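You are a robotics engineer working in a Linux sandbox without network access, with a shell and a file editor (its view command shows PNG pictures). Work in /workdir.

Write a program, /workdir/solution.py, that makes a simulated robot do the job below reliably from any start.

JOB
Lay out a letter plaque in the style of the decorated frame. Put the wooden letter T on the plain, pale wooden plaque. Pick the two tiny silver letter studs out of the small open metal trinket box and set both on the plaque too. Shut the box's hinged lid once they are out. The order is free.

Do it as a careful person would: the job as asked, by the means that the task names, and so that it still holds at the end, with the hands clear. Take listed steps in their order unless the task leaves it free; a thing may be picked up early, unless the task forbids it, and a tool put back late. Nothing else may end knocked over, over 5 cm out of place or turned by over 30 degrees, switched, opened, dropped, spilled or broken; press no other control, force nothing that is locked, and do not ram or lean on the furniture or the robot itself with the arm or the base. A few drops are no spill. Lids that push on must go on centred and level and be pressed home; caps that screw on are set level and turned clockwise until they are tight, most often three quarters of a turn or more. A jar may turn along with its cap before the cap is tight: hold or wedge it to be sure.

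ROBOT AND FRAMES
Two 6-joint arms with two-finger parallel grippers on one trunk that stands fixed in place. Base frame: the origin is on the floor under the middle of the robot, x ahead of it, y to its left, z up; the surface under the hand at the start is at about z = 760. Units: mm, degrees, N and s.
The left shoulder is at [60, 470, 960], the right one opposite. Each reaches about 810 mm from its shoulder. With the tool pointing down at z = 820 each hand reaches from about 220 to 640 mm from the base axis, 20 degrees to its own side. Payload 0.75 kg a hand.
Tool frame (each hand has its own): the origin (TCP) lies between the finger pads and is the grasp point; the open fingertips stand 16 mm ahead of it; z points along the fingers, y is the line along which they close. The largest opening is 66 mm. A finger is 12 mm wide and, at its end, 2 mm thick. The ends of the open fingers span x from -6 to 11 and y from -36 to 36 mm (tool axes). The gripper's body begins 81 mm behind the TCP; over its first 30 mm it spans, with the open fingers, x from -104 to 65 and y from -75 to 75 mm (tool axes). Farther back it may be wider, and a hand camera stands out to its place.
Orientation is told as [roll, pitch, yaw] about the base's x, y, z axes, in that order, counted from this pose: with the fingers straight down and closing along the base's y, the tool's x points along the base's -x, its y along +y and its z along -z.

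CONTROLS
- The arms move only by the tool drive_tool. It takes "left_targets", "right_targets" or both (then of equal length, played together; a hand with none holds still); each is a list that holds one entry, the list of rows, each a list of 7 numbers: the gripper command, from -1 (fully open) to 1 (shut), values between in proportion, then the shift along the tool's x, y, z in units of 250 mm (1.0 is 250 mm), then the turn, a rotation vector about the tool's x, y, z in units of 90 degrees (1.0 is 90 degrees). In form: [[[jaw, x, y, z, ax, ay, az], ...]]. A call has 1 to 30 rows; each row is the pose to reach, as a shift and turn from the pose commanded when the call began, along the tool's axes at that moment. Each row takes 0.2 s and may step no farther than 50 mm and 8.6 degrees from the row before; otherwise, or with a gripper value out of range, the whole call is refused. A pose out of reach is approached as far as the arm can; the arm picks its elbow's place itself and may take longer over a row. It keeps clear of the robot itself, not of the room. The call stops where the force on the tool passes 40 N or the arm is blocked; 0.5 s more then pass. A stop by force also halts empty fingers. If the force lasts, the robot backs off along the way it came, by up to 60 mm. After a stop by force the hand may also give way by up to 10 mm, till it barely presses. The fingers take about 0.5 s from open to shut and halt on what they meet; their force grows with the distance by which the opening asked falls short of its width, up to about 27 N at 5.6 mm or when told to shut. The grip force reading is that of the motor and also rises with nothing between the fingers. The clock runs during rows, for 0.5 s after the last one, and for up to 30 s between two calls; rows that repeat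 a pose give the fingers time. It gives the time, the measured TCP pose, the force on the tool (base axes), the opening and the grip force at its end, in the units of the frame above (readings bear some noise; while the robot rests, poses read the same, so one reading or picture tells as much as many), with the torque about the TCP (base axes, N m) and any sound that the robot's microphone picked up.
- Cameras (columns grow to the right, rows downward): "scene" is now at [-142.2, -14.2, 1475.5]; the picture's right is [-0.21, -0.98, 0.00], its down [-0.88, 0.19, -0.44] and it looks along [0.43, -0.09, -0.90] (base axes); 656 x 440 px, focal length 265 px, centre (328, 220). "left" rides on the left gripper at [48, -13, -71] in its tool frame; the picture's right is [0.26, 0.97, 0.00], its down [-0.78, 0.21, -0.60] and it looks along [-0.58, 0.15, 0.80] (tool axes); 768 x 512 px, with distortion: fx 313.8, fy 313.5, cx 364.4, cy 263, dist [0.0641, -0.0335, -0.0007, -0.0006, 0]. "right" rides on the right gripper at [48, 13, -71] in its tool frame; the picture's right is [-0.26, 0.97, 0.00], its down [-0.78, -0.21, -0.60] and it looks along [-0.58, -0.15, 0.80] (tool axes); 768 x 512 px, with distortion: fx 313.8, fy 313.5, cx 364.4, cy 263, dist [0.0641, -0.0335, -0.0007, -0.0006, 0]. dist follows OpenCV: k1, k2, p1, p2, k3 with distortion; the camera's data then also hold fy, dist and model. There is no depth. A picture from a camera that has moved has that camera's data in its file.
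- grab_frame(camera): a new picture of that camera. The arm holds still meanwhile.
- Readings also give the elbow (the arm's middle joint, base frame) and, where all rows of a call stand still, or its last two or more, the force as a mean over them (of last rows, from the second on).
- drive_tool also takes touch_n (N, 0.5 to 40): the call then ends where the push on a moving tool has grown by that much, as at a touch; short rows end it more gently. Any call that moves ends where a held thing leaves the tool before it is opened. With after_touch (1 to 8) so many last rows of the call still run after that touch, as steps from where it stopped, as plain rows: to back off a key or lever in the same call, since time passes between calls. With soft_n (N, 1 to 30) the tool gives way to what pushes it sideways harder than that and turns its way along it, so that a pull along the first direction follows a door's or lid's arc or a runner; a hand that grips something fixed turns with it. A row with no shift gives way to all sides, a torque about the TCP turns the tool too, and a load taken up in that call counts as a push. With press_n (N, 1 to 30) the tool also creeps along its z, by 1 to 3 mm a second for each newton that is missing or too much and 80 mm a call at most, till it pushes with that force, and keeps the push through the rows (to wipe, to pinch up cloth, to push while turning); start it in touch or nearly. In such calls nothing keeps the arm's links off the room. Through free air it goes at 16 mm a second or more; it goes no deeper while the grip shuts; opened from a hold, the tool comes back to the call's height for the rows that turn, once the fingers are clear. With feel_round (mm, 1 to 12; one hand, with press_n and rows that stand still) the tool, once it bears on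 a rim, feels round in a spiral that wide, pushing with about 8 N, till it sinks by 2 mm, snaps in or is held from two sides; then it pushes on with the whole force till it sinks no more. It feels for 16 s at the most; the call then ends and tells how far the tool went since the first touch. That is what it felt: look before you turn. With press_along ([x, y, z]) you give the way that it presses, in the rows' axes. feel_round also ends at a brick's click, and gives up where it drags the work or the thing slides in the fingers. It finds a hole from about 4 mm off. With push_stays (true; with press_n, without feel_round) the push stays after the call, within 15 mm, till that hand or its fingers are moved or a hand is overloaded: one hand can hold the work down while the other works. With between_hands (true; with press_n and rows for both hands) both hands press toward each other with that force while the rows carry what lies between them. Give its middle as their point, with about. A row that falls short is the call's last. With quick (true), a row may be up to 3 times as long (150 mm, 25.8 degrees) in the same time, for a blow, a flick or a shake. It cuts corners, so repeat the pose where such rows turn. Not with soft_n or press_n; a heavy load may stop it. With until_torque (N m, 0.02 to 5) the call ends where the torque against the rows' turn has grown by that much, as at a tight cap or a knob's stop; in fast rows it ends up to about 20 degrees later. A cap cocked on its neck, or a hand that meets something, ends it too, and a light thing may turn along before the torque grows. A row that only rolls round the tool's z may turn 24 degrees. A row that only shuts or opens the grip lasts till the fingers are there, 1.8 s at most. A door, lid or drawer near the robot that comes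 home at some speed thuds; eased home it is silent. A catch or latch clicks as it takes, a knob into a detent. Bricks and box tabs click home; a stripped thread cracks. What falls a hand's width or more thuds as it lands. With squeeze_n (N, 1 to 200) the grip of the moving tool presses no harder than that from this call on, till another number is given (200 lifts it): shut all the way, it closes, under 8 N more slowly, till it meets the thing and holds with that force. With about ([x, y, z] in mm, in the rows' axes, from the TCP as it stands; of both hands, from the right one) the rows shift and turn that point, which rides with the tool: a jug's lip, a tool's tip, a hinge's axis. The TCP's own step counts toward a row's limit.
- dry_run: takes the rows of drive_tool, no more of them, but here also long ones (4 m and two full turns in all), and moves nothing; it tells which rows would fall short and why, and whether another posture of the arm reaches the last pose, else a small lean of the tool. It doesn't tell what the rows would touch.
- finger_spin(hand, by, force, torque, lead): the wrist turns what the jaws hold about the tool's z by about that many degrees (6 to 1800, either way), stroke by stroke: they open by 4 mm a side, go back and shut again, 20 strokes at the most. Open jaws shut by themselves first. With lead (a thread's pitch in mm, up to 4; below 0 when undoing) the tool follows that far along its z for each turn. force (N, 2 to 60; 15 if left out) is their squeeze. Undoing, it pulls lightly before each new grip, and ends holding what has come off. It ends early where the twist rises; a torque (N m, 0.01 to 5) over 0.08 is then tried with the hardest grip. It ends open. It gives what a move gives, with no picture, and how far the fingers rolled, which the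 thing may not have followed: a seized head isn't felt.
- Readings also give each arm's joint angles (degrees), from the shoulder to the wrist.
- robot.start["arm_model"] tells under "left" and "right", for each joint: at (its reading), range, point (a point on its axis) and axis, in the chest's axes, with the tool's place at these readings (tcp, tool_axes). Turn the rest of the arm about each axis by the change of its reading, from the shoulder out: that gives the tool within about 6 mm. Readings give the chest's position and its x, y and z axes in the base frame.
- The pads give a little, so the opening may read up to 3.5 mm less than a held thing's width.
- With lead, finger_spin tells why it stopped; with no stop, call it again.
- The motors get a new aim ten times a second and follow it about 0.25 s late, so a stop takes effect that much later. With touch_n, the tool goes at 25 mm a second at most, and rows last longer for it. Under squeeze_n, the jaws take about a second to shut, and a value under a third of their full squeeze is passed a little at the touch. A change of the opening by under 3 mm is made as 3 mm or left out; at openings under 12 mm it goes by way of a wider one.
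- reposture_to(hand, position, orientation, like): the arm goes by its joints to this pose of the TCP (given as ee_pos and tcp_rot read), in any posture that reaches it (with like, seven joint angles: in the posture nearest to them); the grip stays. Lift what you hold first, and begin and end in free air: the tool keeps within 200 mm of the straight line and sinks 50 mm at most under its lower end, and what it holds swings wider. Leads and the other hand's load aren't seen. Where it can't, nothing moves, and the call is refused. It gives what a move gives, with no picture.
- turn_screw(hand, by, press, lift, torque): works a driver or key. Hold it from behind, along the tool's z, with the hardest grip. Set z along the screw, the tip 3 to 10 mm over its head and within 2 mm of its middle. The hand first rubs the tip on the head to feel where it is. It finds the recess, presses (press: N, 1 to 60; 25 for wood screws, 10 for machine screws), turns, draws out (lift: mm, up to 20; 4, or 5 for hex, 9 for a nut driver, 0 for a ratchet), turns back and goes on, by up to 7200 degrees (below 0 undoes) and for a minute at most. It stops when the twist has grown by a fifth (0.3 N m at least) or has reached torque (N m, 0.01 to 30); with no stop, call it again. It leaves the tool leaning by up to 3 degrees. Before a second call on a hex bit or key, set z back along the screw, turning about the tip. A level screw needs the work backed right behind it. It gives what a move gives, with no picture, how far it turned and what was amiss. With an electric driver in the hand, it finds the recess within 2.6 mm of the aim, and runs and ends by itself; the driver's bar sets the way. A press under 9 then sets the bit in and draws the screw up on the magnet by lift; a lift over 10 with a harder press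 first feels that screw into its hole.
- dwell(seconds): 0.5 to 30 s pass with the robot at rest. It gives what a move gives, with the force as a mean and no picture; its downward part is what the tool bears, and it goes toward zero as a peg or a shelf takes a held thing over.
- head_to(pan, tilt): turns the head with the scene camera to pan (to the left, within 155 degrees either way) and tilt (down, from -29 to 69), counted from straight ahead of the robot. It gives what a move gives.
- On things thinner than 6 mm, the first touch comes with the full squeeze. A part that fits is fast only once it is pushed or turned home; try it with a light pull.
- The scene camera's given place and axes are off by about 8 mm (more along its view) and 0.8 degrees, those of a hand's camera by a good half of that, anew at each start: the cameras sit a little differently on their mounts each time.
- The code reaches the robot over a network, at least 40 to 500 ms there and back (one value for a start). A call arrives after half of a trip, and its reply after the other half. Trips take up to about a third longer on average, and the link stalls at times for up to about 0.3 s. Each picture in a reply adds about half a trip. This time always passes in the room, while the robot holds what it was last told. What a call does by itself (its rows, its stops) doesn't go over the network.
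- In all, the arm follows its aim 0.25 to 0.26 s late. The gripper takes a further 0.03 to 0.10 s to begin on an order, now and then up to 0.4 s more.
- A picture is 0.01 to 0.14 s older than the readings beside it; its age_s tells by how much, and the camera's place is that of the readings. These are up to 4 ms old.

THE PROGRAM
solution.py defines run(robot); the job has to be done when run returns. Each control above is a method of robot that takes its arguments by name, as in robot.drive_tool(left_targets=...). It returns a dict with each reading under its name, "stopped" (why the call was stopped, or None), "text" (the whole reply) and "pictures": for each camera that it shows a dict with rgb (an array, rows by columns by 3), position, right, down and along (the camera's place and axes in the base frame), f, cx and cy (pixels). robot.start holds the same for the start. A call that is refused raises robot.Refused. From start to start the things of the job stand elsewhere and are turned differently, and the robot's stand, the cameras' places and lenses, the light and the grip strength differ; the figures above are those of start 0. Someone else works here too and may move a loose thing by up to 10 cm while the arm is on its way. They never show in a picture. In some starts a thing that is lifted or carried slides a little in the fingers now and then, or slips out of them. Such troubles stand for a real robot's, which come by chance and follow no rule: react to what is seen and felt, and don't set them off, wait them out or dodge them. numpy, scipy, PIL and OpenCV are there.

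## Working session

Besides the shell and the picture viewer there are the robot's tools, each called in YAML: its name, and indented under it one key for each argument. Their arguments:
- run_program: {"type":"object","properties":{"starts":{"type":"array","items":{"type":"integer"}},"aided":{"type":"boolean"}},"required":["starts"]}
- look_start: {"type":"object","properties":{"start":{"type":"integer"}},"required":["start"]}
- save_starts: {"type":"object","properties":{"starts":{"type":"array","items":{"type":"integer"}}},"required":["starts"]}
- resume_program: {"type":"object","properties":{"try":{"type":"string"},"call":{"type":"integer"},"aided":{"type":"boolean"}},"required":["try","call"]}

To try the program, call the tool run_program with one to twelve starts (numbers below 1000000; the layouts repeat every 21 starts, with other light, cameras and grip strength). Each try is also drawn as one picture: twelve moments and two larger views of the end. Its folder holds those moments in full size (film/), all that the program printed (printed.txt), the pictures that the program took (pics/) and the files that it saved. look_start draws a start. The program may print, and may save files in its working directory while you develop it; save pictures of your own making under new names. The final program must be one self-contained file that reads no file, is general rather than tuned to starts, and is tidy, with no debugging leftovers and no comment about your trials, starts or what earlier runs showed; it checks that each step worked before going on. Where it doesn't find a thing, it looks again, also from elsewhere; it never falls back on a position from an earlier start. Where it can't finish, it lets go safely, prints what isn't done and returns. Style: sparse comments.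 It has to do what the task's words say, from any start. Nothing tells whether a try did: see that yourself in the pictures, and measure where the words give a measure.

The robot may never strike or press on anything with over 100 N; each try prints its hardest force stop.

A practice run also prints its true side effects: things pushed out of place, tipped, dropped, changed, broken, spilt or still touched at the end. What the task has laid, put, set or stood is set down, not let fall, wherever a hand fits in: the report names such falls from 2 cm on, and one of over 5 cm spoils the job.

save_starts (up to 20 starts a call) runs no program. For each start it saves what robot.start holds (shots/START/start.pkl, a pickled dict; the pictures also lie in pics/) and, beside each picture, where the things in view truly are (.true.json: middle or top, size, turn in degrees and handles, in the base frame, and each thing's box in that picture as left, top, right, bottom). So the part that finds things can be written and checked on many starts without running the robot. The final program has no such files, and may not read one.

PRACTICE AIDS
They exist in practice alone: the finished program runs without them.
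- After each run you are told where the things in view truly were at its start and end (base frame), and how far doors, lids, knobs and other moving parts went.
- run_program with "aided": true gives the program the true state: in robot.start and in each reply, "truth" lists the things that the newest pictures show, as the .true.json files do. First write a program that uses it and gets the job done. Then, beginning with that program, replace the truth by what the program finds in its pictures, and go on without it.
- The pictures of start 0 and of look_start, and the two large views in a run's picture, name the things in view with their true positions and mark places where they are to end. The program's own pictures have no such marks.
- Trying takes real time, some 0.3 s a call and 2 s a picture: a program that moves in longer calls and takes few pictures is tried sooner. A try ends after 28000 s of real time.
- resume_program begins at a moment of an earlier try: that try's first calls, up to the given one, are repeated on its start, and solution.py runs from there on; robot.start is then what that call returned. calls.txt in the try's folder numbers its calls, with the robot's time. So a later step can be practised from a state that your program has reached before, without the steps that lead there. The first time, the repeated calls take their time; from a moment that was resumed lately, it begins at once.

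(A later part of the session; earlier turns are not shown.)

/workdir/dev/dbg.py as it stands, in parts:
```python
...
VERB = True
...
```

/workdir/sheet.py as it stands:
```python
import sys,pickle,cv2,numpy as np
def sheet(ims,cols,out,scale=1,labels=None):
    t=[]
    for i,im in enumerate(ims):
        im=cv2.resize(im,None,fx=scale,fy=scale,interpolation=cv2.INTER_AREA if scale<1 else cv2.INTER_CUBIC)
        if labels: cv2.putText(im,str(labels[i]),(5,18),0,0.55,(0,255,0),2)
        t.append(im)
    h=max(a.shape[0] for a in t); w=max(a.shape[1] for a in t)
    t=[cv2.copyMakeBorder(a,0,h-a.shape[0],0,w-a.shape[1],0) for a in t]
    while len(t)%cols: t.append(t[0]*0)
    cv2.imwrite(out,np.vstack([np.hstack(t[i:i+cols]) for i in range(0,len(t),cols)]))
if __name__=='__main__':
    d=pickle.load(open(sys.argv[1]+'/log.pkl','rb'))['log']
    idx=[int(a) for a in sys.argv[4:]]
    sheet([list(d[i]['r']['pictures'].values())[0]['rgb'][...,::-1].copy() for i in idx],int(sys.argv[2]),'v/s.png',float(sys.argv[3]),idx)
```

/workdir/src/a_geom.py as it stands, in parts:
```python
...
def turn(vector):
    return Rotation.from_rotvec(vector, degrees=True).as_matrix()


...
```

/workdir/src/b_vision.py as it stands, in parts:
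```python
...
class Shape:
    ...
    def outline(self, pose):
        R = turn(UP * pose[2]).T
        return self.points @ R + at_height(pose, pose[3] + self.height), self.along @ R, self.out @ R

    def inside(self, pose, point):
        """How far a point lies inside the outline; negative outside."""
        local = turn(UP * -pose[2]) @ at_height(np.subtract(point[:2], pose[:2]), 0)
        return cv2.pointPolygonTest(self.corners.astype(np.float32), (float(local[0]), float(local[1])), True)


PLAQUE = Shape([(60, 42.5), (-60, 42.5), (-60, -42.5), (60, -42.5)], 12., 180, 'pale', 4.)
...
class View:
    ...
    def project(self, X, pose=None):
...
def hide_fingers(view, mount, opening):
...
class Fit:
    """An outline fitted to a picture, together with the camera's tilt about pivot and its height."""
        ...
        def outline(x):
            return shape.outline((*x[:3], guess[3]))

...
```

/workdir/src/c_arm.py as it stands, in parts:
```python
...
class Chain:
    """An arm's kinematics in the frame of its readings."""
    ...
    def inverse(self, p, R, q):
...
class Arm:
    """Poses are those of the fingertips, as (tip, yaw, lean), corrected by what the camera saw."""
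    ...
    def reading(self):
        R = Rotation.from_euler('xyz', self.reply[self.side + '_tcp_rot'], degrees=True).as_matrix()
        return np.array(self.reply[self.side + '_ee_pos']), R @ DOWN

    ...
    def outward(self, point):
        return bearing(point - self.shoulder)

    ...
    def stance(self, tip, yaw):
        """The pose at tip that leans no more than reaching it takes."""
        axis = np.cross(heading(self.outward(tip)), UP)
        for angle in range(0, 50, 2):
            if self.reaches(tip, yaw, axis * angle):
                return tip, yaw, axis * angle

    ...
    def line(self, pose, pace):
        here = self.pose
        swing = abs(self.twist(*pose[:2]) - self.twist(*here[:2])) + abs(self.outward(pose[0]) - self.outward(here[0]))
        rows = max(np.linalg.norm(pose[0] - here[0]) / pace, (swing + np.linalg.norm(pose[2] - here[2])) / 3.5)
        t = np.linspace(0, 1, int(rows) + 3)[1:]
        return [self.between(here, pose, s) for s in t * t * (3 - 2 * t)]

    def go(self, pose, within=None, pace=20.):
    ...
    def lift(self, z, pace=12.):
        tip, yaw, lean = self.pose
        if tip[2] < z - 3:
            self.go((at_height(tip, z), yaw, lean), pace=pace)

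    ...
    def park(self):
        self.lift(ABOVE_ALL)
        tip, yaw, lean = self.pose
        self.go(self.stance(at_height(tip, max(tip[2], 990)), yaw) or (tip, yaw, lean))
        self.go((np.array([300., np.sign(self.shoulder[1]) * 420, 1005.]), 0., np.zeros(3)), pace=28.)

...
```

```bash
cd /workdir && sed -e 's/np.float32//g; s/array//g' runs/007_start0/printed.txt | cut -c1-230 | head -82
cat > show.py <<'E'
import sys,pickle,os
exec(open('src/a_geom.py').read()+open('src/b_vision.py').read())
from sheet import sheet
def draw(e,crop=None):
    v=View(e['pic']); im=np.ascontiguousarray(e['pic']['rgb'][...,::-1])
    if e.get('found') is not None and not os.environ.get('RAW'):
        for u in v.project(globals()[e['shape']].outline(e['found'])[0],e['cam']): cv2.circle(im,tuple(int(round(a*16)) for a in u),12,(0,255,0),-1,shift=4)
    return im
if __name__=='__main__':
    L=pickle.load(open(sys.argv[1]+'/log.pkl','rb'))['log']; idx=[int(a) for a in sys.argv[4:]] or range(len(L))
    c=os.environ.get('CROP'); c=[int(a) for a in c.split(',')] if c else [0,768,0,512]
    sheet([draw(L[i])[c[2]:c[3],c[0]:c[1]].copy() for i in idx],int(sys.argv[2]),'v/s.png',float(sys.argv[3]),list(idx))
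E
CROP=170,600,30,330 python show.py runs/007_start0 4 0.9 2 3 4 5 6 7 9 10 11 12 13 14 15 16 17 34
```

```text
 mv l [341.2  83.9 990. ] 0 ln 0 err [-0.5  0.6 -5.3] rot 0.7 w 65.9  t 1
 mv l [ 300.  420. 1005.] 0 ln 0 err [-2.4  0.6  0.3] rot 1.5 w 65.9  t 7
 mv r [359.5  18.  900. ] 58 ln 2 err [ 2.9 -1.  -4. ] rot 1.0 w 65.9  t 12
mount [ 39.9   8.4 -63.3] 1.0
#0 see PLAQUE [365.4  38.1  36.6 760. ] corr [-6.3 -3.8] -1.8 now [-6.3 -3.8  0. ] -1.8 sd [1.3 0.9 0.9]
#1 see PLAQUE [364.3  37.3  41.  760. ] corr [-0.3 -0.2] 0.2 now [-6.5 -4.3  4.4] -1.6 sd [0.9 0.7 0.6]
 mv r [ 386.1 -109.2  885. ] 67 ln 0 err [ -1.   -1.7 -12.1] rot 1.3 w 65.9  t 16
#2 see BOX [387.9 -94.3  19.5 760. ] corr [0.4 0.5] -2.8 now [-6.1 -3.8  4.5] -4.5 sd [1.  0.9 0.8]
lid [387.9 -94.3  64.5 760. ] 96.0 0.5916743821848558
[(([384.9, -79.8, 769. ]), (0.19638251), (1.03922)), (([ 375.4, -104.3,  769. ]), (0.13575377), (0.6809647)), (([365.4, -77.3, 769. ]), (0.042618096), (0.72869813))]
 grip 24 -> 24.4 0.1 [ 385.  -111.1  870.5]
 mv r [384.9 -79.8 814. ] 64 ln 0 err [1.2 1.1 6. ] rot 0.8 w 24.4  t 20
 mv r [384.9 -79.8 814. ] 64 ln 0 err [0.8 1.2 0. ] rot 0.4 w 24.4  t 21
#3 see BOX [385.3 -95.3  63.4 760. ] corr [0.6 0.8] -0.1 now [-5.4 -3.1  4.5] -4.6 sd [0.8 0.9 0.3]
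[(([382.8, -80.8, 769. ]), (0.19799551), (1.1282688)), (([ 372.8, -105.3,  769. ]), (0.14703248), (0.66644824)), (([408.8, -83.8, 769. ]), (0.0511604), (0.56867456)), (([362.3, -79.3, 769. ]), (0.04973781), (0.69977397))]
 mv r [382.8 -80.8 787. ] 64 ln 0 err [-0.6  1.  -0.5] rot 0.2 w 24.4  t 23
#4 see BOX [385.6 -95.8  62.9 760. ] corr [0.1 0.3] 0.6 now [-5.3 -2.8  4.5] -4.0 sd [0.6 0.7 0.3]
[(([382.1, -81.3, 769. ]), (0.17866746), (1.1739794)), (([ 372.6, -105.8,  769. ]), (0.16167954), (0.6911629)), (([361.1, -83.3, 769. ]), (0.06286199), (0.60616934)), (([396.6, -76.3, 769. ]), (0.050332062), (0.7463561))]
 mv r [382.1 -81.3 781. ] 64 ln 0 err [0.7 0.7 0.6] rot 0.5 w 24.4  t 25
 mv r [382.1 -81.3 781. ] 64 ln 0 err [-2.1 -1.  -2.6] rot 0.4 w 24.4  t 26
 mv r [382.1 -81.3 781. ] 64 ln 0 err [ 0.1 -0.2  0.3] rot 0.3 w 24.4  t 27
 mv r [382.1 -81.3 755. ] 64 ln 0 err [ 1.6  0.5 26.4] rot 0.4 w 24.4 stopped in row 1 (right hand): the force on the tool changed by as muc t 28
 touch 12.4 xy [1.6 0.5]
#5 see BOX [385.8 -96.4  62.9 760. ] corr [-0.   0.1] -0.2 now [-5.3 -2.7  4.5] -4.3 sd [0.5 0.5 0.2]
[(([-10.6, -25.5, -12.1]), (0.22517587)), (([ -2.1,  -1. , -12.1]), (0.16042075)), (([-22.6,  -3. , -12.1]), (0.0802932)), (([ 13.9,   2.5, -12.1]), (0.053149506))]
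 grip 0 -> 0.0 18.1 [383.6 -81.3 781.1]
 mv r [383.6 -81.3 800. ] 65 ln 0 err [-0.4 -2.4 -7.2] rot 0.9 w 0.0  t 31
 mv r [383.2 -83.7 885. ] 65 ln 1 err [ 0.4 -0.6  1.1] rot 0.2 w 0.0  t 34
 mv r [383.2  53.7 885. ] 58 ln 6 err [ 1.9 -2.3  4.5] rot 0.7 w 0.0  t 37
 mv r [383.2  53.7 800. ] 58 ln 6 err [ 0.   0.6 -5.6] rot 0.4 w 0.0  t 39
#9 see PLAQUE None corr [0. 0.] 0.0 now [-5.3 -2.7  4.5] -4.3 sd [1.4 1.4 2.3]
 mv r [383.2  53.7 758. ] 58 ln 6 err [-0.6 -0.1 34.7] rot 0.6 w 0.0 stopped in row 1 (right hand): the force on the tool changed by as muc t 40
 touch 20.7 xy [-0.6 -0.1]
 grip 22 -> 21.8 0.0 [382.8  53.9 797.5]
 mv r [382.8  53.9 805. ] 58 ln 6 err [ 0.2  0.6 -2.2] rot 0.1 w 21.8  t 43
#11 see PLAQUE [366.1  40.   40.1 760. ] corr [ 0.2 -1. ] -1.2 now [-5.1 -3.6  4.4] -5.4 sd [1.2 1.1 0.4]
[(([410.8,  15.3, 772. ]), (0.048179604), (0.8830352)), (([417.8,  75.3, 772. ]), (0.045679025), (0.90592164)), (([388.3,  -3.2, 772. ]), (0.04263976), (0.86080205)), (([409.8,  88.8, 772. ]), (0.0344985), (0.8991543)), (([410.8, 
 grip 66 -> 65.9 0.1 [383.4  54.9 802.4]
 mv r [383.4  54.9 885. ] 58 ln 6 err [-1.6 -3.1 -5.3] rot 1.0 w 65.9  t 48
 mv r [359.5  18.  885. ] 58 ln 0 err [ 0.4  3.1 -3.2] rot 0.6 w 65.9  t 49
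#12 see PLAQUE None corr [0. 0.] 0.0 now [-5.1 -3.6  4.4] -5.4 sd [1.4 1.3 1.4]
[(([405.3,  67.8, 772. ]), (0.05240594), (0.86248416)), (([403.8,  10.3, 772. ]), (0.044578034), (0.8681821)), (([295.8,  39.8, 772. ]), (0.04438295), (0.82338667)), (([385.8,  91.8, 772. ]), (0.035321135), (0.90008444)), (([374.3
 mv r [360.  21. 885.] 58 ln 1 err [-0.   0.3  4.7] rot 0.3 w 65.9  t 51
 mv r [ 386.1 -109.2  885. ] 67 ln 0 err [-0.8  0.6  0.3] rot 0.6 w 65.9  t 54
#13 see BOX [386.1 -91.   64.7 760. ] corr [0.6 0.3] -0.5 now [-4.5 -3.4  4.4] -5.9 sd [1.1 1.1 0.9]
[(([383.1, -76.5, 769. ]), (0.19381216), (1.0294093)), (([ 373.1, -101. ,  769. ]), (0.14113717), (0.6632418)), (([361.6, -78. , 769. ]), (0.046843942), (0.6366217))]
 grip 24 -> 23.7 0.1 [ 385.5 -108.8  885.1]
 mv r [383.1 -76.5 814. ] 65 ln 0 err [2.6 1.9 7.1] rot 1.0 w 23.7  t 58
 mv r [383.1 -76.5 814. ] 65 ln 0 err [-0.5  1.6  0. ] rot 0.5 w 23.7  t 60
 mv r [383.1 -76.5 814. ] 65 ln 0 err [-2.  -0.1 -0.6] rot 0.3 w 23.7  t 61
 mv r [383.1 -76.5 814. ] 65 ln 0 err [-0.8 -0.5 -0.2] rot 0.3 w 23.7  t 62
#14 see BOX [383.9 -95.   63.6 760. ] corr [-0.7  0.8] 2.1 now [-5.2 -2.6  4.5] -3.9 sd [0.8 1.  0.4]
[(([380.9, -80.5, 769. ]), (0.19941656), (1.1217457)), (([ 371.4, -105. ,  769. ]), (0.14643976), (0.67269063)), (([406.4, -83.5, 769. ]), (0.072785564), (0.5471713)), (([359.9, -82.5, 769. ]), (0.046439726), (0.5949723))]
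 mv r [380.9 -80.5 787. ] 65 ln 0 err [3.  1.2 1.4] rot 0.6 w 23.7  t 64
 mv r [380.9 -80.5 787. ] 65 ln 0 err [-0.3  0.8  0. ] rot 0.2 w 23.7  t 65
#15 see BOX [385.2 -96.   63.  760. ] corr [-0.1  0.1] -0.2 now [-5.3 -2.4  4.5] -4.1 sd [0.6 0.7 0.3]
[(([382.2, -81.5, 769. ]), (0.15419966), (1.2097188)), (([ 372.2, -106. ,  769. ]), (0.15014456), (0.7356485)), (([360.7, -83. , 769. ]), (0.066149876), (0.6440721)), (([395.7, -76. , 769. ]), (0.045977823), (0.7792656)), (([394.2
 mv r [382.2 -81.5 781. ] 65 ln 0 err [ 0.7  0.  -0.1] rot 0.3 w 23.7  t 66
 mv r [382.2 -81.5 755. ] 65 ln 0 err [ 1.3 -0.8 14.9] rot 0.4 w 23.7 stopped in row 6 (right hand): the force on the tool changed by as muc t 68
 touch 0.9 xy [ 1.3 -0.8]
#16 see BOX [385.6 -95.3  61.9 760. ] corr [-0.1 -0.1] -0.5 now [-5.4 -2.6  4.5] -4.6 sd [0.5 0.5 0.2]
[(([-10.9, -22.7,  -0.4]), (0.21831818)), (([-2.4,  3.3, -0.4]), (0.15087241)), (([-23.4,  -1.2,  -0.4]), (0.114826255)), (([ 7.6, -1.7, -0.4]), (0.046841394))]
 grip 0 -> 11.8 27.1 [383.8 -82.3 769.4]
 mv r [383.8 -82.3 800. ] 64 ln 0 err [-1.7 -2.3 -6.5] rot 1.0 w 11.8  t 72
 mv r [382.1 -84.7 885. ] 64 ln 1 err [-0.2 -0.5  1.5] rot 0.0 w 11.8  t 74
 mv r [345.5  20.9 885. ] 60 ln 0 err [ 0.8 -0.3  8.4] rot 0.9 w 11.8  t 77
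 mv r [345.5  20.9 800. ] 60 ln 0 err [-0.6  0.4  1. ] rot 0.2 w 11.8  t 79
#20 see PLAQUE [364.6  38.3  38.5 760. ] corr [-0.3 -0.5] -0.2 now [-5.7 -3.   4.5] -4.8 sd [0.9 0.9 0.3]
 mv r [345.5  20.9 758. ] 60 ln 0 err [-0.4 -0.8 15.5] rot 0.6 w 11.8 stopped in row 12 (right hand): the force on the tool changed by as mu t 82
 touch 1.5 xy [-0.4 -0.8]
 grip 22 -> 21.8 0.0 [345.3  19.9 773.6]
 mv r [345.3  19.9 805. ] 60 ln 1 err [ -0.9  -2.4 -10.1] rot 0.9 w 21.8  t 85
#22 see PLAQUE [365.4  37.   38.3 760. ] corr [-0.5 -0.5] -0.2 now [-6.3 -3.5  4.5] -5.0 sd [0.7 0.7 0.3]
[(([344.8,  20.3, 772. ]), (0.13069233), (0.4605742)), (([376.8, 104.8, 772. ]), (0.061105635), (0.8517239)), (([329.8, -22.2, 772. ]), (0.06056919), (0.46587017)), (([305.3,  50.3, 772. ]), (0.060038943), (0.83265513)), (([408.8,
 grip 66 -> 65.9 0.1 [346.4  19.5 798.7]
 mv r [346.4  19.5 885. ] 60 ln 2 err [-1.7 -2.4 -3.5] rot 0.5 w 65.9  t 90
 mv r [359.5  18.  885. ] 58 ln 0 err [ 0.6  1.7 14.1] rot 1.3 w 65.9  t 92
#23 see PLAQUE [364.3  38.2  40.3 760. ] corr [-0.  -0.6] 0.4 now [-6.3 -4.2  4.4] -4.7 sd [0.8 0.8 0.7]
[(([343.3,  20.3, 772. ]), (0.13219391), (0.38739514)), (([415.3,  76.3, 772. ]), (0.053744916), (0.86504626)), (([413.8,  16.8, 772. ]), (0.04650096), (0.85418427)), (([300.3,  46.8, 772. ]), (0.043025095), (0.83618104)), (([388.
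 mv r [ 386.1 -109.2  885. ] 67 ln 0 err [-1.2  0.8 -4. ] rot 0.6 w 65.9  t 95
#24 see BOX [387.3 -91.9  63.4 760. ] corr [0.7 0.3] -0.8 now [-5.6 -3.9  4.4] -5.4 sd [0.9 1.  0.8]
 grip 0 -> 0.0 21.1 [ 385.1 -108.7  880.4]
```

View /workdir/v/s.png

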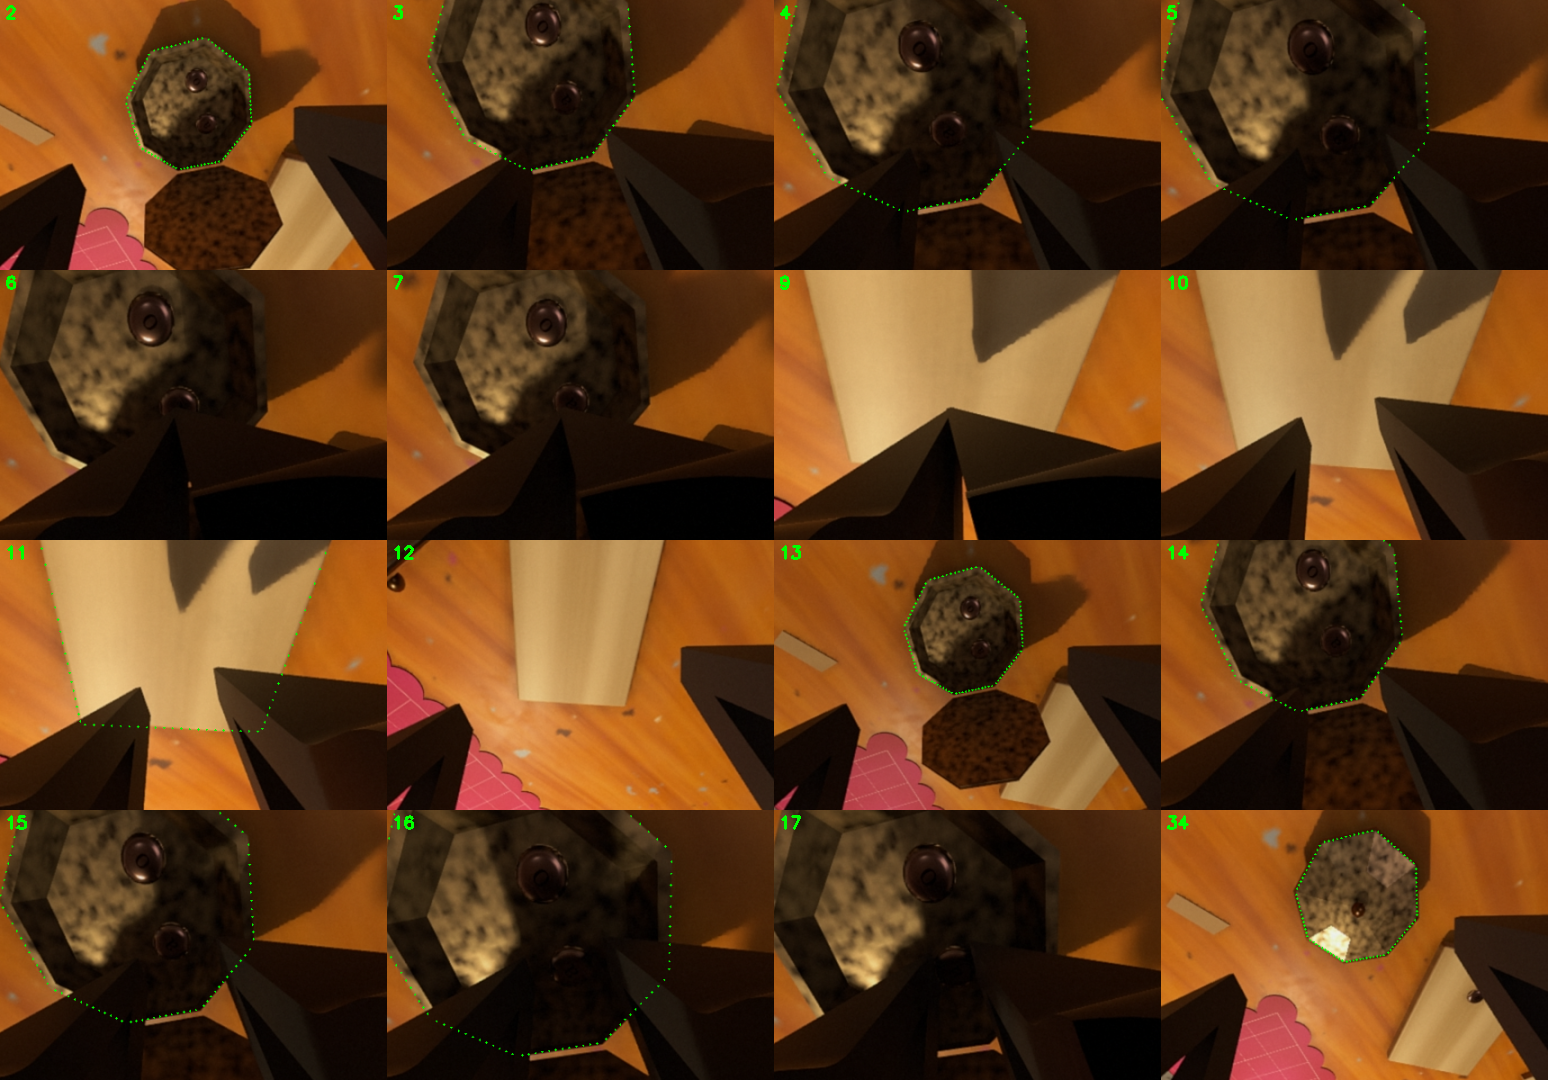

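```bash
cd /workdir && cat > a11.py <<'E'
import pickle,sys
exec(open('src/a_geom.py').read()+open('src/b_vision.py').read())
np.set_printoptions(suppress=True,precision=2,linewidth=200)
L=pickle.load(open('runs/007_start0/log.pkl','rb'))['log']
def view(e):
    v=View(e['pic']); hide_fingers(v,e['mount'],e['opening']); v.pose=e['pose']; return v
for i,e in enumerate(L):
    print(i,[(t['name'][-4:],t['centre'],t.get('yaw',t.get('now'))) for t in e['truth'] if t['name'] in('trinket box','letter stud','trinket box lid')])
for i in (9,11,12,20,22,23):
    e=L[i]; v=view(e); f=Fit(v,PLAQUE,e['near'],e['tool'][0],e['doubt']); print(i,f.pose,f.match,f.seen,f.firm,f.correction)
E
python a11.py; python show.py runs/007_start0 3 0.66 9 12 16 20 22 23 25 27 28
```

```text
0 [('stud', [386.0, -86.0, 771.0], -90.0), ('stud', [378.0, -111.0, 771.0], -90.0), (' lid', [409.0, -55.0, 816.0], 105.0), (' box', [390.0, -100.0, 770.0], -90.0)]
1 [('stud', [386.0, -86.0, 771.0], -90.0), ('stud', [378.0, -111.0, 771.0], -90.0), (' lid', [409.0, -55.0, 816.0], 105.0), (' box', [390.0, -100.0, 770.0], -90.0)]
2 [('stud', [386.0, -86.0, 771.0], -90.0), ('stud', [378.0, -111.0, 771.0], -90.0), (' lid', [409.0, -55.0, 816.0], 105.0), (' box', [390.0, -100.0, 770.0], -90.0)]
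3 [('stud', [386.0, -86.0, 771.0], -90.0), ('stud', [378.0, -111.0, 771.0], -90.0), (' lid', [409.0, -55.0, 816.0], 105.0), (' box', [390.0, -100.0, 770.0], -90.0)]
4 [('stud', [386.0, -86.0, 771.0], -90.0), ('stud', [378.0, -111.0, 771.0], -90.0), (' lid', [409.0, -55.0, 816.0], 105.0), (' box', [390.0, -100.0, 770.0], -90.0)]
5 [('stud', [386.0, -86.0, 771.0], -90.0), ('stud', [378.0, -111.0, 771.0], -90.0), (' lid', [409.0, -55.0, 816.0], 105.0), (' box', [390.0, -100.0, 770.0], -90.0)]
6 [('stud', [386.0, -86.0, 771.0], -90.0), ('stud', [378.0, -111.0, 771.0], -90.0), (' lid', [409.0, -55.0, 816.0], 105.0), (' box', [390.0, -100.0, 770.0], -90.0)]
7 [('stud', [386.0, -86.0, 771.0], -90.0), ('stud', [378.0, -111.0, 771.0], -90.0), (' lid', [409.0, -55.0, 816.0], 105.0), (' box', [390.0, -100.0, 770.0], -90.0)]
8 [('stud', [386.0, -86.0, 771.0], -90.0), ('stud', [378.0, -111.0, 771.0], -90.0), (' lid', [409.0, -55.0, 816.0], 105.0), (' box', [390.0, -100.0, 770.0], -90.0)]
9 [('stud', [386.0, -86.0, 771.0], -90.0), ('stud', [378.0, -111.0, 771.0], -90.0), (' lid', [409.0, -55.0, 816.0], 105.0), (' box', [390.0, -100.0, 770.0], -90.0)]
10 [('stud', [386.0, -86.0, 771.0], -90.0), ('stud', [378.0, -111.0, 771.0], -90.0), (' lid', [409.0, -55.0, 816.0], 105.0), (' box', [390.0, -100.0, 770.0], -90.0)]
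11 [('stud', [386.0, -86.0, 771.0], -90.0), ('stud', [378.0, -111.0, 771.0], -90.0), (' lid', [409.0, -55.0, 816.0], 105.0), (' box', [390.0, -100.0, 770.0], -90.0)]
12 [('stud', [386.0, -86.0, 771.0], -90.0), ('stud', [378.0, -111.0, 771.0], -90.0), (' lid', [409.0, -55.0, 816.0], 105.0), (' box', [390.0, -100.0, 770.0], -90.0)]
13 [('stud', [386.0, -86.0, 771.0], -90.0), ('stud', [378.0, -111.0, 771.0], -90.0), (' lid', [409.0, -55.0, 816.0], 105.0), (' box', [390.0, -100.0, 770.0], -90.0)]
14 [('stud', [386.0, -86.0, 771.0], -90.0), ('stud', [378.0, -111.0, 771.0], -90.0), (' lid', [409.0, -55.0, 816.0], 105.0), (' box', [390.0, -100.0, 770.0], -90.0)]
15 [('stud', [386.0, -86.0, 771.0], -90.0), ('stud', [378.0, -111.0, 771.0], -90.0), (' lid', [409.0, -55.0, 816.0], 105.0), (' box', [390.0, -100.0, 770.0], -90.0)]
16 [('stud', [386.0, -85.0, 771.0], -91.0), ('stud', [377.0, -109.0, 771.0], -91.0), (' lid', [409.0, -54.0, 816.0], 105.0), (' box', [389.0, -99.0, 770.0], -91.0)]
17 [('stud', [387.0, -85.0, 771.0], -92.0), ('stud', [377.0, -109.0, 771.0], -91.0), (' lid', [409.0, -54.0, 816.0], 105.0), (' box', [389.0, -99.0, 770.0], -91.0)]
18 [('stud', [386.0, -88.0, 795.0], -92.0), ('stud', [377.0, -109.0, 771.0], -91.0), (' lid', [409.0, -54.0, 816.0], 105.0), (' box', [389.0, -99.0, 770.0], -91.0)]
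19 [('stud', [387.0, -88.0, 888.0], -94.0), ('stud', [377.0, -109.0, 771.0], -91.0), (' lid', [409.0, -54.0, 816.0], 105.0), (' box', [389.0, -99.0, 770.0], -91.0)]
20 [('stud', [350.0, 18.0, 801.0], -98.0), ('stud', [377.0, -109.0, 771.0], -91.0), (' lid', [409.0, -54.0, 816.0], 105.0), (' box', [389.0, -99.0, 770.0], -91.0)]
21 [('stud', [349.0, 17.0, 774.0], -98.0), ('stud', [377.0, -109.0, 771.0], -91.0), (' lid', [409.0, -54.0, 816.0], 105.0), (' box', [389.0, -99.0, 770.0], -91.0)]
22 [('stud', [349.0, 17.0, 774.0], -98.0), ('stud', [377.0, -109.0, 771.0], -91.0), (' lid', [409.0, -54.0, 816.0], 105.0), (' box', [389.0, -99.0, 770.0], -91.0)]
23 [('stud', [349.0, 17.0, 774.0], -98.0), ('stud', [377.0, -109.0, 771.0], -91.0), (' lid', [409.0, -54.0, 816.0], 105.0), (' box', [389.0, -99.0, 770.0], -91.0)]
24 [('stud', [349.0, 17.0, 774.0], -98.0), ('stud', [377.0, -109.0, 771.0], -91.0), (' lid', [409.0, -54.0, 816.0], 105.0), (' box', [389.0, -99.0, 770.0], -91.0)]
25 [('stud', [349.0, 17.0, 774.0], -98.0), ('stud', [377.0, -109.0, 771.0], -91.0), (' lid', [408.0, -56.0, 817.0], 100.8), (' box', [389.0, -99.0, 770.0], -91.0)]
26 [('stud', [349.0, 17.0, 774.0], -98.0), ('stud', [377.0, -109.0, 771.0], -91.0), (' lid', [406.0, -60.0, 818.0], 95.0), (' box', [389.0, -99.0, 770.0], -91.0)]
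27 [('stud', [349.0, 17.0, 774.0], -98.0), ('stud', [377.0, -109.0, 771.0], -91.0), (' lid', [404.0, -65.0, 818.0], 86.4), (' box', [389.0, -99.0, 770.0], -91.0)]
28 [('stud', [349.0, 17.0, 774.0], -98.0), ('stud', [377.0, -109.0, 771.0], -91.0), (' lid', [400.0, -73.0, 817.0], 71.7), (' box', [389.0, -99.0, 770.0], -91.0)]
29 [('stud', [349.0, 17.0, 774.0], -98.0), ('stud', [377.0, -109.0, 771.0], -91.0), (' lid', [389.0, -99.0, 783.0], -0.0), (' box', [389.0, -99.0, 770.0], -91.0)]
30 [('stud', [349.0, 17.0, 774.0], -98.0), ('stud', [377.0, -109.0, 771.0], -91.0), (' lid', [389.0, -99.0, 783.0], -0.0), (' box', [389.0, -99.0, 770.0], -91.0)]
31 [('stud', [349.0, 17.0, 774.0], -98.0), ('stud', [377.0, -109.0, 771.0], -91.0), (' lid', [389.0, -99.0, 783.0], -0.0), (' box', [389.0, -99.0, 770.0], -91.0)]
32 [('stud', [349.0, 17.0, 774.0], -98.0), ('stud', [377.0, -109.0, 771.0], -91.0), (' lid', [389.0, -99.0, 783.0], -0.0), (' box', [389.0, -99.0, 770.0], -91.0)]
33 [('stud', [349.0, 17.0, 774.0], -98.0), ('stud', [377.0, -109.0, 771.0], -91.0), (' lid', [389.0, -99.0, 783.0], -0.0), (' box', [389.0, -99.0, 770.0], -91.0)]
34 [('stud', [349.0, 17.0, 774.0], -98.0), ('stud', [377.0, -109.0, 771.0], -91.0), (' lid', [389.0, -99.0, 783.0], -0.0), (' box', [389.0, -99.0, 770.0], -91.0)]
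9 [356.51  32.48  39.84 760.  ] 0.90625 0.3137254901960784 False [ 0.48 -0.7  -1.11]
11 [366.07  40.03  40.15 760.  ] 1.0 0.35294117647058826 True [ 0.25 -0.97 -1.19]
12 [353.28  33.14  38.7  760.  ] 0.5394736842105263 0.7450980392156863 True [1.22 1.23 2.39]
20 [364.62  38.3   38.52 760.  ] 0.9642857142857143 0.5490196078431373 True [-0.35 -0.5  -0.24]
22 [365.41  37.04  38.32 760.  ] 0.9 0.5882352941176471 True [-0.53 -0.53 -0.23]
23 [364.33  38.15  40.31 760.  ] 0.95 0.7843137254901961 True [-0.03 -0.62  0.38]
```

View /workdir/v/s.png

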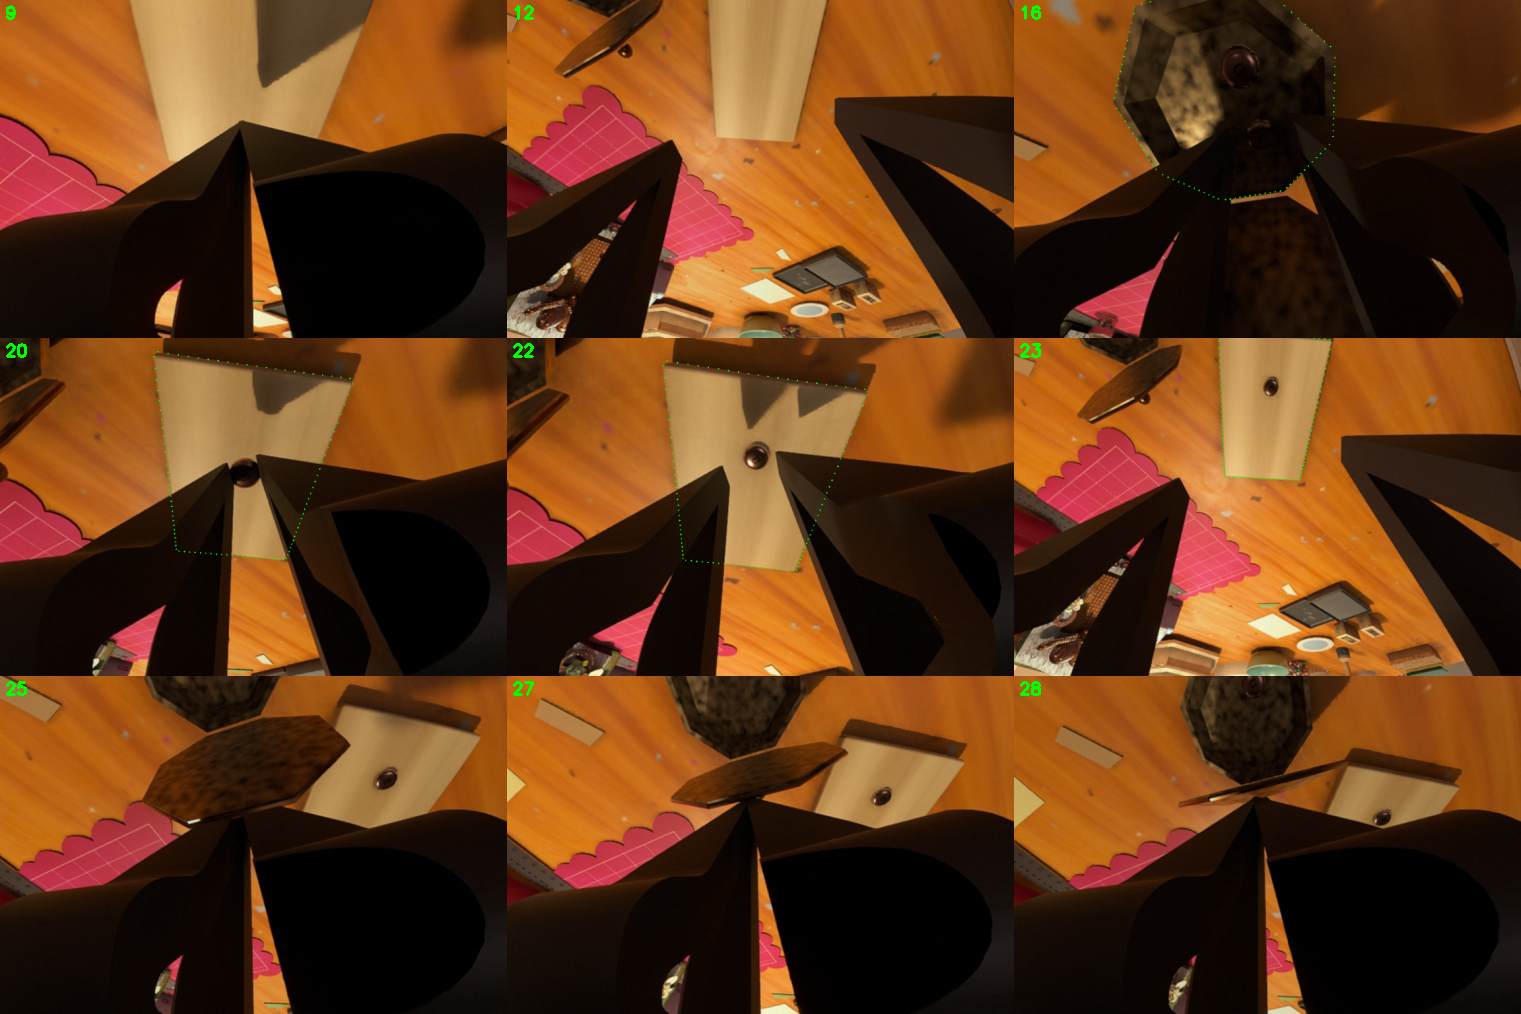

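```bash
cd /workdir && cat > dev/e5.py <<'E'
LEVEL=np.zeros(3)
MOV=[]
def run(robot):
    global VERB; VERB=False
    rng=np.random.default_rng(int(robot.start['right_ee_pos'][0]*10))
    L,R=Arm(robot,'left'),Arm(robot,'right')
    d0=Arm.drive
    def drive(self,rows,**o):
        if not hasattr(self,'c'): self.c=self.reading()
        J=Chain.JOINTS; q0=self.chain.inverse(*self.reading(),np.array(self.reply[self.side+'_joint angles'])[J])
        s=d0(self,rows,**o); p,Rm=self.c; self.c=p+Rm@rows[-1][:3]*250,Rm@turn(rows[-1][3:]*90)
        q=self.chain.inverse(*self.reading(),np.array(self.reply[self.side+'_joint angles'])[J])
        MOV.append(dict(side=self.side,q0=q0,q=q,qc=self.chain.inverse(*self.c,q),n=len(rows),stop=s,tip=self.tip))
        return s
    Arm.drive=drive
    L.park()
    for a in (R,L):
        sg=1 if a is L else -1
        a.lift(900)
        for i in range(7):
            p=np.array([rng.uniform(300,460),sg*rng.uniform(-60,150),rng.uniform(885,920)]); yaw=a.outward(p)+rng.uniform(-40,40)
            for dp in ([0,0,0],[0,0,30],[0,0,0],rng.normal(0,8,3)*[1,1,0],rng.normal(0,3,3)*[1,1,0]):
                pose=a.stance(p+dp,yaw); a.go(pose); MOV[-1]['err']=a.tip-pose[0]
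                if i%3==0: a.drive(np.zeros((2,6))); MOV[-1]['null']=True
        a.park()
    pickle.dump(MOV,open('mov.pkl','wb'))
E
cat src/a_geom.py src/b_vision.py src/c_arm.py dev/e5.py dev/dbg.py > solution.py
```

```text
(no output)
```

run_program:
  starts: [0,3,8]
  aided: true

```text
start 0: the program ran to its end; ended at 169 s after 106 calls; force stops 0; side effects: none; picture: runs/008_start0/film.png
truly, at the start (base frame, mm): wooden letter T middle [307.0, 171.0, 764.0], turned -89.0 degrees; wooden plaque middle [370.0, 35.0, 766.0], turned 41.0 degrees; letter stud middle [386.0, -86.0, 771.0], turned -90.0 degrees; letter stud middle [378.0, -111.0, 771.0], turned -90.0 degrees; trinket box lid middle [409.0, -55.0, 816.0], turned to 105.0 degrees (shut 0.0, open 105.0); hole press lever middle [516.0, -360.0, 895.0], turned to -0.0 degrees (shut 0.0, open 30.0); hole press pin middle [565.0, -360.0, 830.0], slid to -0.0 (shut 0.0, open 22.0); chipboard scrap middle [482.0, -279.0, 761.0], turned -20.0 degrees; hole press middle [553.0, -360.0, 810.0], turned -90.0 degrees; self-adhesive rose middle [570.0, -230.0, 766.0], turned -16.0 degrees; waxed backing card middle [580.0, -207.0, 760.0], turned -98.0 degrees; chipboard scrap middle [490.0, -151.0, 761.0], turned -65.0 degrees; self-adhesive rose middle [590.0, -185.0, 766.0], turned -53.0 degrees; trinket box middle [390.0, -100.0, 770.0], turned -90.0 degrees; chipboard scrap middle [681.0, -264.0, 761.0], turned -130.0 degrees; chipboard tag middle [710.0, -370.0, 761.0], turned -93.0 degrees
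truly, at the end (base frame, mm): wooden letter T middle [307.0, 171.0, 764.0], turned -89.0 degrees; wooden plaque middle [370.0, 35.0, 766.0], turned 41.0 degrees; letter stud middle [386.0, -86.0, 771.0], turned -90.0 degrees; letter stud middle [378.0, -111.0, 771.0], turned -90.0 degrees; trinket box lid middle [409.0, -55.0, 816.0], turned to 105.0 degrees (shut 0.0, open 105.0); hole press lever middle [516.0, -360.0, 895.0], turned to -0.0 degrees (shut 0.0, open 30.0); embosser crank middle [493.0, -640.0, 872.0], turned to 0.0 degrees (shut 0.0, open 720.0); rubber stamp middle [500.0, 490.0, 774.0], turned -90.0 degrees; hole press pin middle [565.0, -360.0, 830.0], slid to -0.0 (shut 0.0, open 22.0); ink pad middle [540.0, 380.0, 768.0], turned -90.0 degrees; chipboard scrap middle [482.0, -279.0, 761.0], turned -20.0 degrees; rubber stamp middle [555.0, 490.0, 774.0], turned -85.0 degrees; hole press middle [553.0, -360.0, 810.0], turned -90.0 degrees; embosser bed middle [575.0, -578.0, 798.0], slid to 0.0 (shut 0.0, open 120.0); chipboard scrap middle [551.0, 289.0, 761.0], turned -105.0 degrees; embosser roller middle [575.0, -640.0, 820.0], turned to -0.0 degrees (shut 0.0, open 360.0)
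truly, parts that move: trinket box lid turns from 0 (shut) to 105 (open) degrees: 105 at the start, 105 to 105 on the way, 105 at the end; hole press lever turns from 0 (shut) to 30 (open) degrees: -0 at the start, -0 to -0 on the way, -0 at the end; hole press pin slides from 0 (shut) to 22 (open) mm: -0 at the start, -0 to -0 on the way, -0 at the end; pencil box lid turns from 0 (shut) to 100 (open) degrees: -0 at the start, -0 to -0 on the way, -0 at the end; embosser crank turns from 0 (shut) to 720 (open) degrees: 0 at the start, 0 to 0 on the way, 0 at the end; embosser bed slides from 0 (shut) to 120 (open) mm: 0 at the start, 0 to 0 on the way, 0 at the end; roller yoke slides from 0 (shut) to 3 (open) mm: -0 at the start, -0 to -0 on the way, -0 at the end; embosser roller turns from 0 (shut) to 360 (open) degrees: -0 at the start, -0 to -0 on the way, -0 at the end

start 3: the program ran to its end; ended at 203 s after 107 calls; force stops 0; side effects: none; picture: runs/008_start3/film.png
truly, at the start (base frame, mm): wooden letter T middle [359.0, 224.0, 764.0], turned 130.0 degrees; wooden plaque middle [339.0, 87.0, 766.0], turned 53.0 degrees; letter stud middle [436.0, -36.0, 771.0], turned -90.0 degrees; letter stud middle [428.0, -61.0, 771.0], turned -90.0 degrees; trinket box lid middle [459.0, -5.0, 816.0], turned to 105.0 degrees (shut 0.0, open 105.0); trinket box middle [440.0, -50.0, 770.0], turned -90.0 degrees; hole press lever middle [566.0, -310.0, 895.0], turned to -0.0 degrees (shut 0.0, open 30.0); chipboard scrap middle [540.0, -101.0, 761.0], turned -65.0 degrees; chipboard scrap middle [532.0, -230.0, 761.0], turned -20.0 degrees; self-adhesive rose middle [620.0, -180.0, 766.0], turned -16.0 degrees; hole press pin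 middle [615.0, -310.0, 830.0], slid to -0.0 (shut 0.0, open 22.0); waxed backing card middle [630.0, -158.0, 760.0], turned -98.0 degrees; self-adhesive rose middle [640.0, -135.0, 766.0], turned -53.0 degrees; chipboard scrap middle [601.0, 339.0, 761.0], turned -105.0 degrees; hole press middle [602.0, -310.0, 810.0], turned -90.0 degrees; ink pad middle [590.0, 430.0, 768.0], turned -90.0 degrees
truly, at the end (base frame, mm): wooden letter T middle [359.0, 224.0, 764.0], turned 130.0 degrees; wooden plaque middle [339.0, 87.0, 766.0], turned 53.0 degrees; letter stud middle [436.0, -36.0, 771.0], turned -90.0 degrees; letter stud middle [428.0, -61.0, 771.0], turned -90.0 degrees; trinket box lid middle [459.0, -5.0, 816.0], turned to 105.0 degrees (shut 0.0, open 105.0); hole press lever middle [566.0, -310.0, 895.0], turned to -0.0 degrees (shut 0.0, open 30.0); embosser crank middle [543.0, -590.0, 872.0], turned to 0.0 degrees (shut 0.0, open 720.0); rubber stamp middle [550.0, 540.0, 774.0], turned -90.0 degrees; ink pad middle [590.0, 430.0, 768.0], turned -90.0 degrees; hole press pin middle [615.0, -310.0, 830.0], slid to -0.0 (shut 0.0, open 22.0); right desk drawer middle [431.0, -450.0, 653.0], slid to 0.0 (shut 0.0, open 320.0); chipboard scrap middle [532.0, -230.0, 761.0], turned -20.0 degrees; chipboard scrap middle [601.0, 339.0, 761.0], turned -105.0 degrees; rubber stamp middle [605.0, 540.0, 774.0], turned -85.0 degrees; embosser bed middle [625.0, -528.0, 798.0], slid to 0.0 (shut 0.0, open 120.0); hole press middle [602.0, -310.0, 810.0], turned -90.0 degrees
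truly, parts that move: trinket box lid turns from 0 (shut) to 105 (open) degrees: 105 at the start, 105 to 105 on the way, 105 at the end; hole press lever turns from 0 (shut) to 30 (open) degrees: -0 at the start, -0 to -0 on the way, -0 at the end; hole press pin slides from 0 (shut) to 22 (open) mm: -0 at the start, -0 to -0 on the way, -0 at the end; middle desk drawer slides from 0 (shut) to 320 (open) mm: 0 at the start, 0 to 0 on the way, 0 at the end; embosser crank turns from 0 (shut) to 720 (open) degrees: 0 at the start, 0 to 0 on the way, 0 at the end; right desk drawer slides from 0 (shut) to 320 (open) mm: 0 at the start, 0 to 0 on the way, 0 at the end; embosser bed slides from 0 (shut) to 120 (open) mm: 0 at the start, 0 to 0 on the way, 0 at the end

start 8: the program ran to its end; ended at 188 s after 106 calls; force stops 0; side effects: none; picture: runs/008_start8/film.png
truly, at the start (base frame, mm): wooden letter T middle [476.0, 221.0, 764.0], turned -82.0 degrees; wooden plaque middle [444.0, 57.0, 766.0], turned -134.0 degrees; letter stud middle [478.0, -111.0, 771.0], turned -90.0 degrees; trinket box lid middle [509.0, -55.0, 816.0], turned to 105.0 degrees (shut 0.0, open 105.0); trinket box middle [490.0, -100.0, 770.0], turned -90.0 degrees; hole press lever middle [616.0, -360.0, 895.0], turned to -0.0 degrees (shut 0.0, open 30.0); chipboard scrap middle [590.0, -151.0, 761.0], turned -65.0 degrees; chipboard scrap middle [582.0, -280.0, 761.0], turned -20.0 degrees; hole press pin middle [665.0, -360.0, 830.0], slid to -0.0 (shut 0.0, open 22.0); self-adhesive rose middle [670.0, -230.0, 766.0], turned -16.0 degrees; waxed backing card middle [680.0, -208.0, 760.0], turned -98.0 degrees; self-adhesive rose middle [690.0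, -185.0, 766.0], turned -53.0 degrees; hole press middle [652.0, -360.0, 810.0], turned -90.0 degrees; middle desk drawer middle [481.0, 50.0, 653.0], slid to 0.0 (shut 0.0, open 320.0)
truly, at the end (base frame, mm): wooden letter T middle [476.0, 221.0, 764.0], turned -82.0 degrees; wooden plaque middle [444.0, 57.0, 766.0], turned -134.0 degrees; letter stud middle [486.0, -86.0, 771.0], turned -90.0 degrees; letter stud middle [478.0, -111.0, 771.0], turned -90.0 degrees; trinket box lid middle [509.0, -55.0, 816.0], turned to 105.0 degrees (shut 0.0, open 105.0); hole press lever middle [616.0, -360.0, 895.0], turned to -0.0 degrees (shut 0.0, open 30.0); rubber stamp middle [600.0, 490.0, 774.0], turned -90.0 degrees; chipboard scrap middle [582.0, -280.0, 761.0], turned -20.0 degrees; ink pad middle [640.0, 380.0, 768.0], turned -90.0 degrees; hole press pin middle [665.0, -360.0, 830.0], slid to -0.0 (shut 0.0, open 22.0); right desk drawer middle [481.0, -500.0, 653.0], slid to 0.0 (shut 0.0, open 320.0); rubber stamp middle [655.0, 490.0, 774.0], turned -85.0 degrees; hole press middle [652.0, -360.0, 810.0], turned -90.0 degrees; trinket box middle [490.0, -100.0, 770.0], turned -90.0 degrees
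truly, parts that move: trinket box lid turns from 0 (shut) to 105 (open) degrees: 105 at the start, 105 to 105 on the way, 105 at the end; hole press lever turns from 0 (shut) to 30 (open) degrees: -0 at the start, -0 to -0 on the way, -0 at the end; hole press pin slides from 0 (shut) to 22 (open) mm: -0 at the start, -0 to -0 on the way, -0 at the end; middle desk drawer slides from 0 (shut) to 320 (open) mm: 0 at the start, 0 to 0 on the way, 0 at the end; embosser crank turns from 0 (shut) to 720 (open) degrees: 0 at the start, 0 to 0 on the way, 0 at the end; right desk drawer slides from 0 (shut) to 320 (open) mm: 0 at the start, 0 to 0 on the way, 0 at the end; left desk drawer slides from 0 (shut) to 320 (open) mm: 0 at the start, 0 to 0 on the way, 0 at the end
```

```bash
cd /workdir && cat > a12.py <<'E'
import pickle,numpy as np,cv2
np.set_printoptions(suppress=True,precision=2,linewidth=200)
im=np.full((6*200,6*250,3),255,np.uint8)
for r,(s,side) in enumerate([(s,k) for s in (0,3,8) for k in('right','left')]):
    M=[m for m in pickle.load(open(f'runs/008_start{s}/mov.pkl','rb')) if m['side']==side]
    N=np.array([m['q']-m['q0'] for m in M if m.get('null')]); M=[m for m in M if 'err' in m]
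    d=np.array([m['q']-m['q0'] for m in M]); l=np.array([m['qc']-m['q'] for m in M]); E=np.array([m['err'] for m in M])
    print(s,side,'err rms',np.sqrt((E**2).mean(0)),'max',abs(E).max(0),'null',abs(N).mean(0))
    for j in range(6):
        ox,oy=j*250+125,r*200+100
        cv2.line(im,(ox-120,oy),(ox+120,oy),(200,200,200)); cv2.line(im,(ox,oy-95),(ox,oy+95),(200,200,200))
        for t in(-1,1): cv2.line(im,(ox-120,oy+t*55),(ox+120,oy+t*55),(230,230,230))
        for a,b,m in zip(d[:,j],l[:,j],M):
            rr=np.hypot(m['tip'][0]-60,abs(m['tip'][1]-(470 if side=='left' else -470))); c=int(np.clip((rr-420)/250,0,1)*255)
            cv2.circle(im,(int(ox+25*np.arcsinh(a*3)),int(oy-55*b)),3,(255-c,0,c),-1)
cv2.imwrite('v/s.png',im)
E
python a12.py
```

```text
0 right err rms [0.84 1.09 6.1 ] max [ 1.76  2.51 14.48] null [0.01 0.06 0.09 0.02 0.07 0.01]
0 left err rms [0.81 0.95 5.27] max [ 1.91  2.02 10.23] null [0.01 0.05 0.07 0.02 0.05 0.02]
3 right err rms [0.86 1.05 6.44] max [ 2.02  2.92 11.98] null [0.01 0.06 0.11 0.03 0.08 0.03]
3 left err rms [1.   1.1  6.24] max [ 2.01  2.82 13.14] null [0.01 0.04 0.09 0.02 0.07 0.02]
8 right err rms [0.86 0.99 5.53] max [ 1.94  2.34 11.38] null [0.02 0.06 0.09 0.02 0.09 0.02]
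8 left err rms [0.99 1.27 5.69] max [ 2.73  2.91 11.87] null [0.02 0.07 0.09 0.04 0.08 0.03]
```

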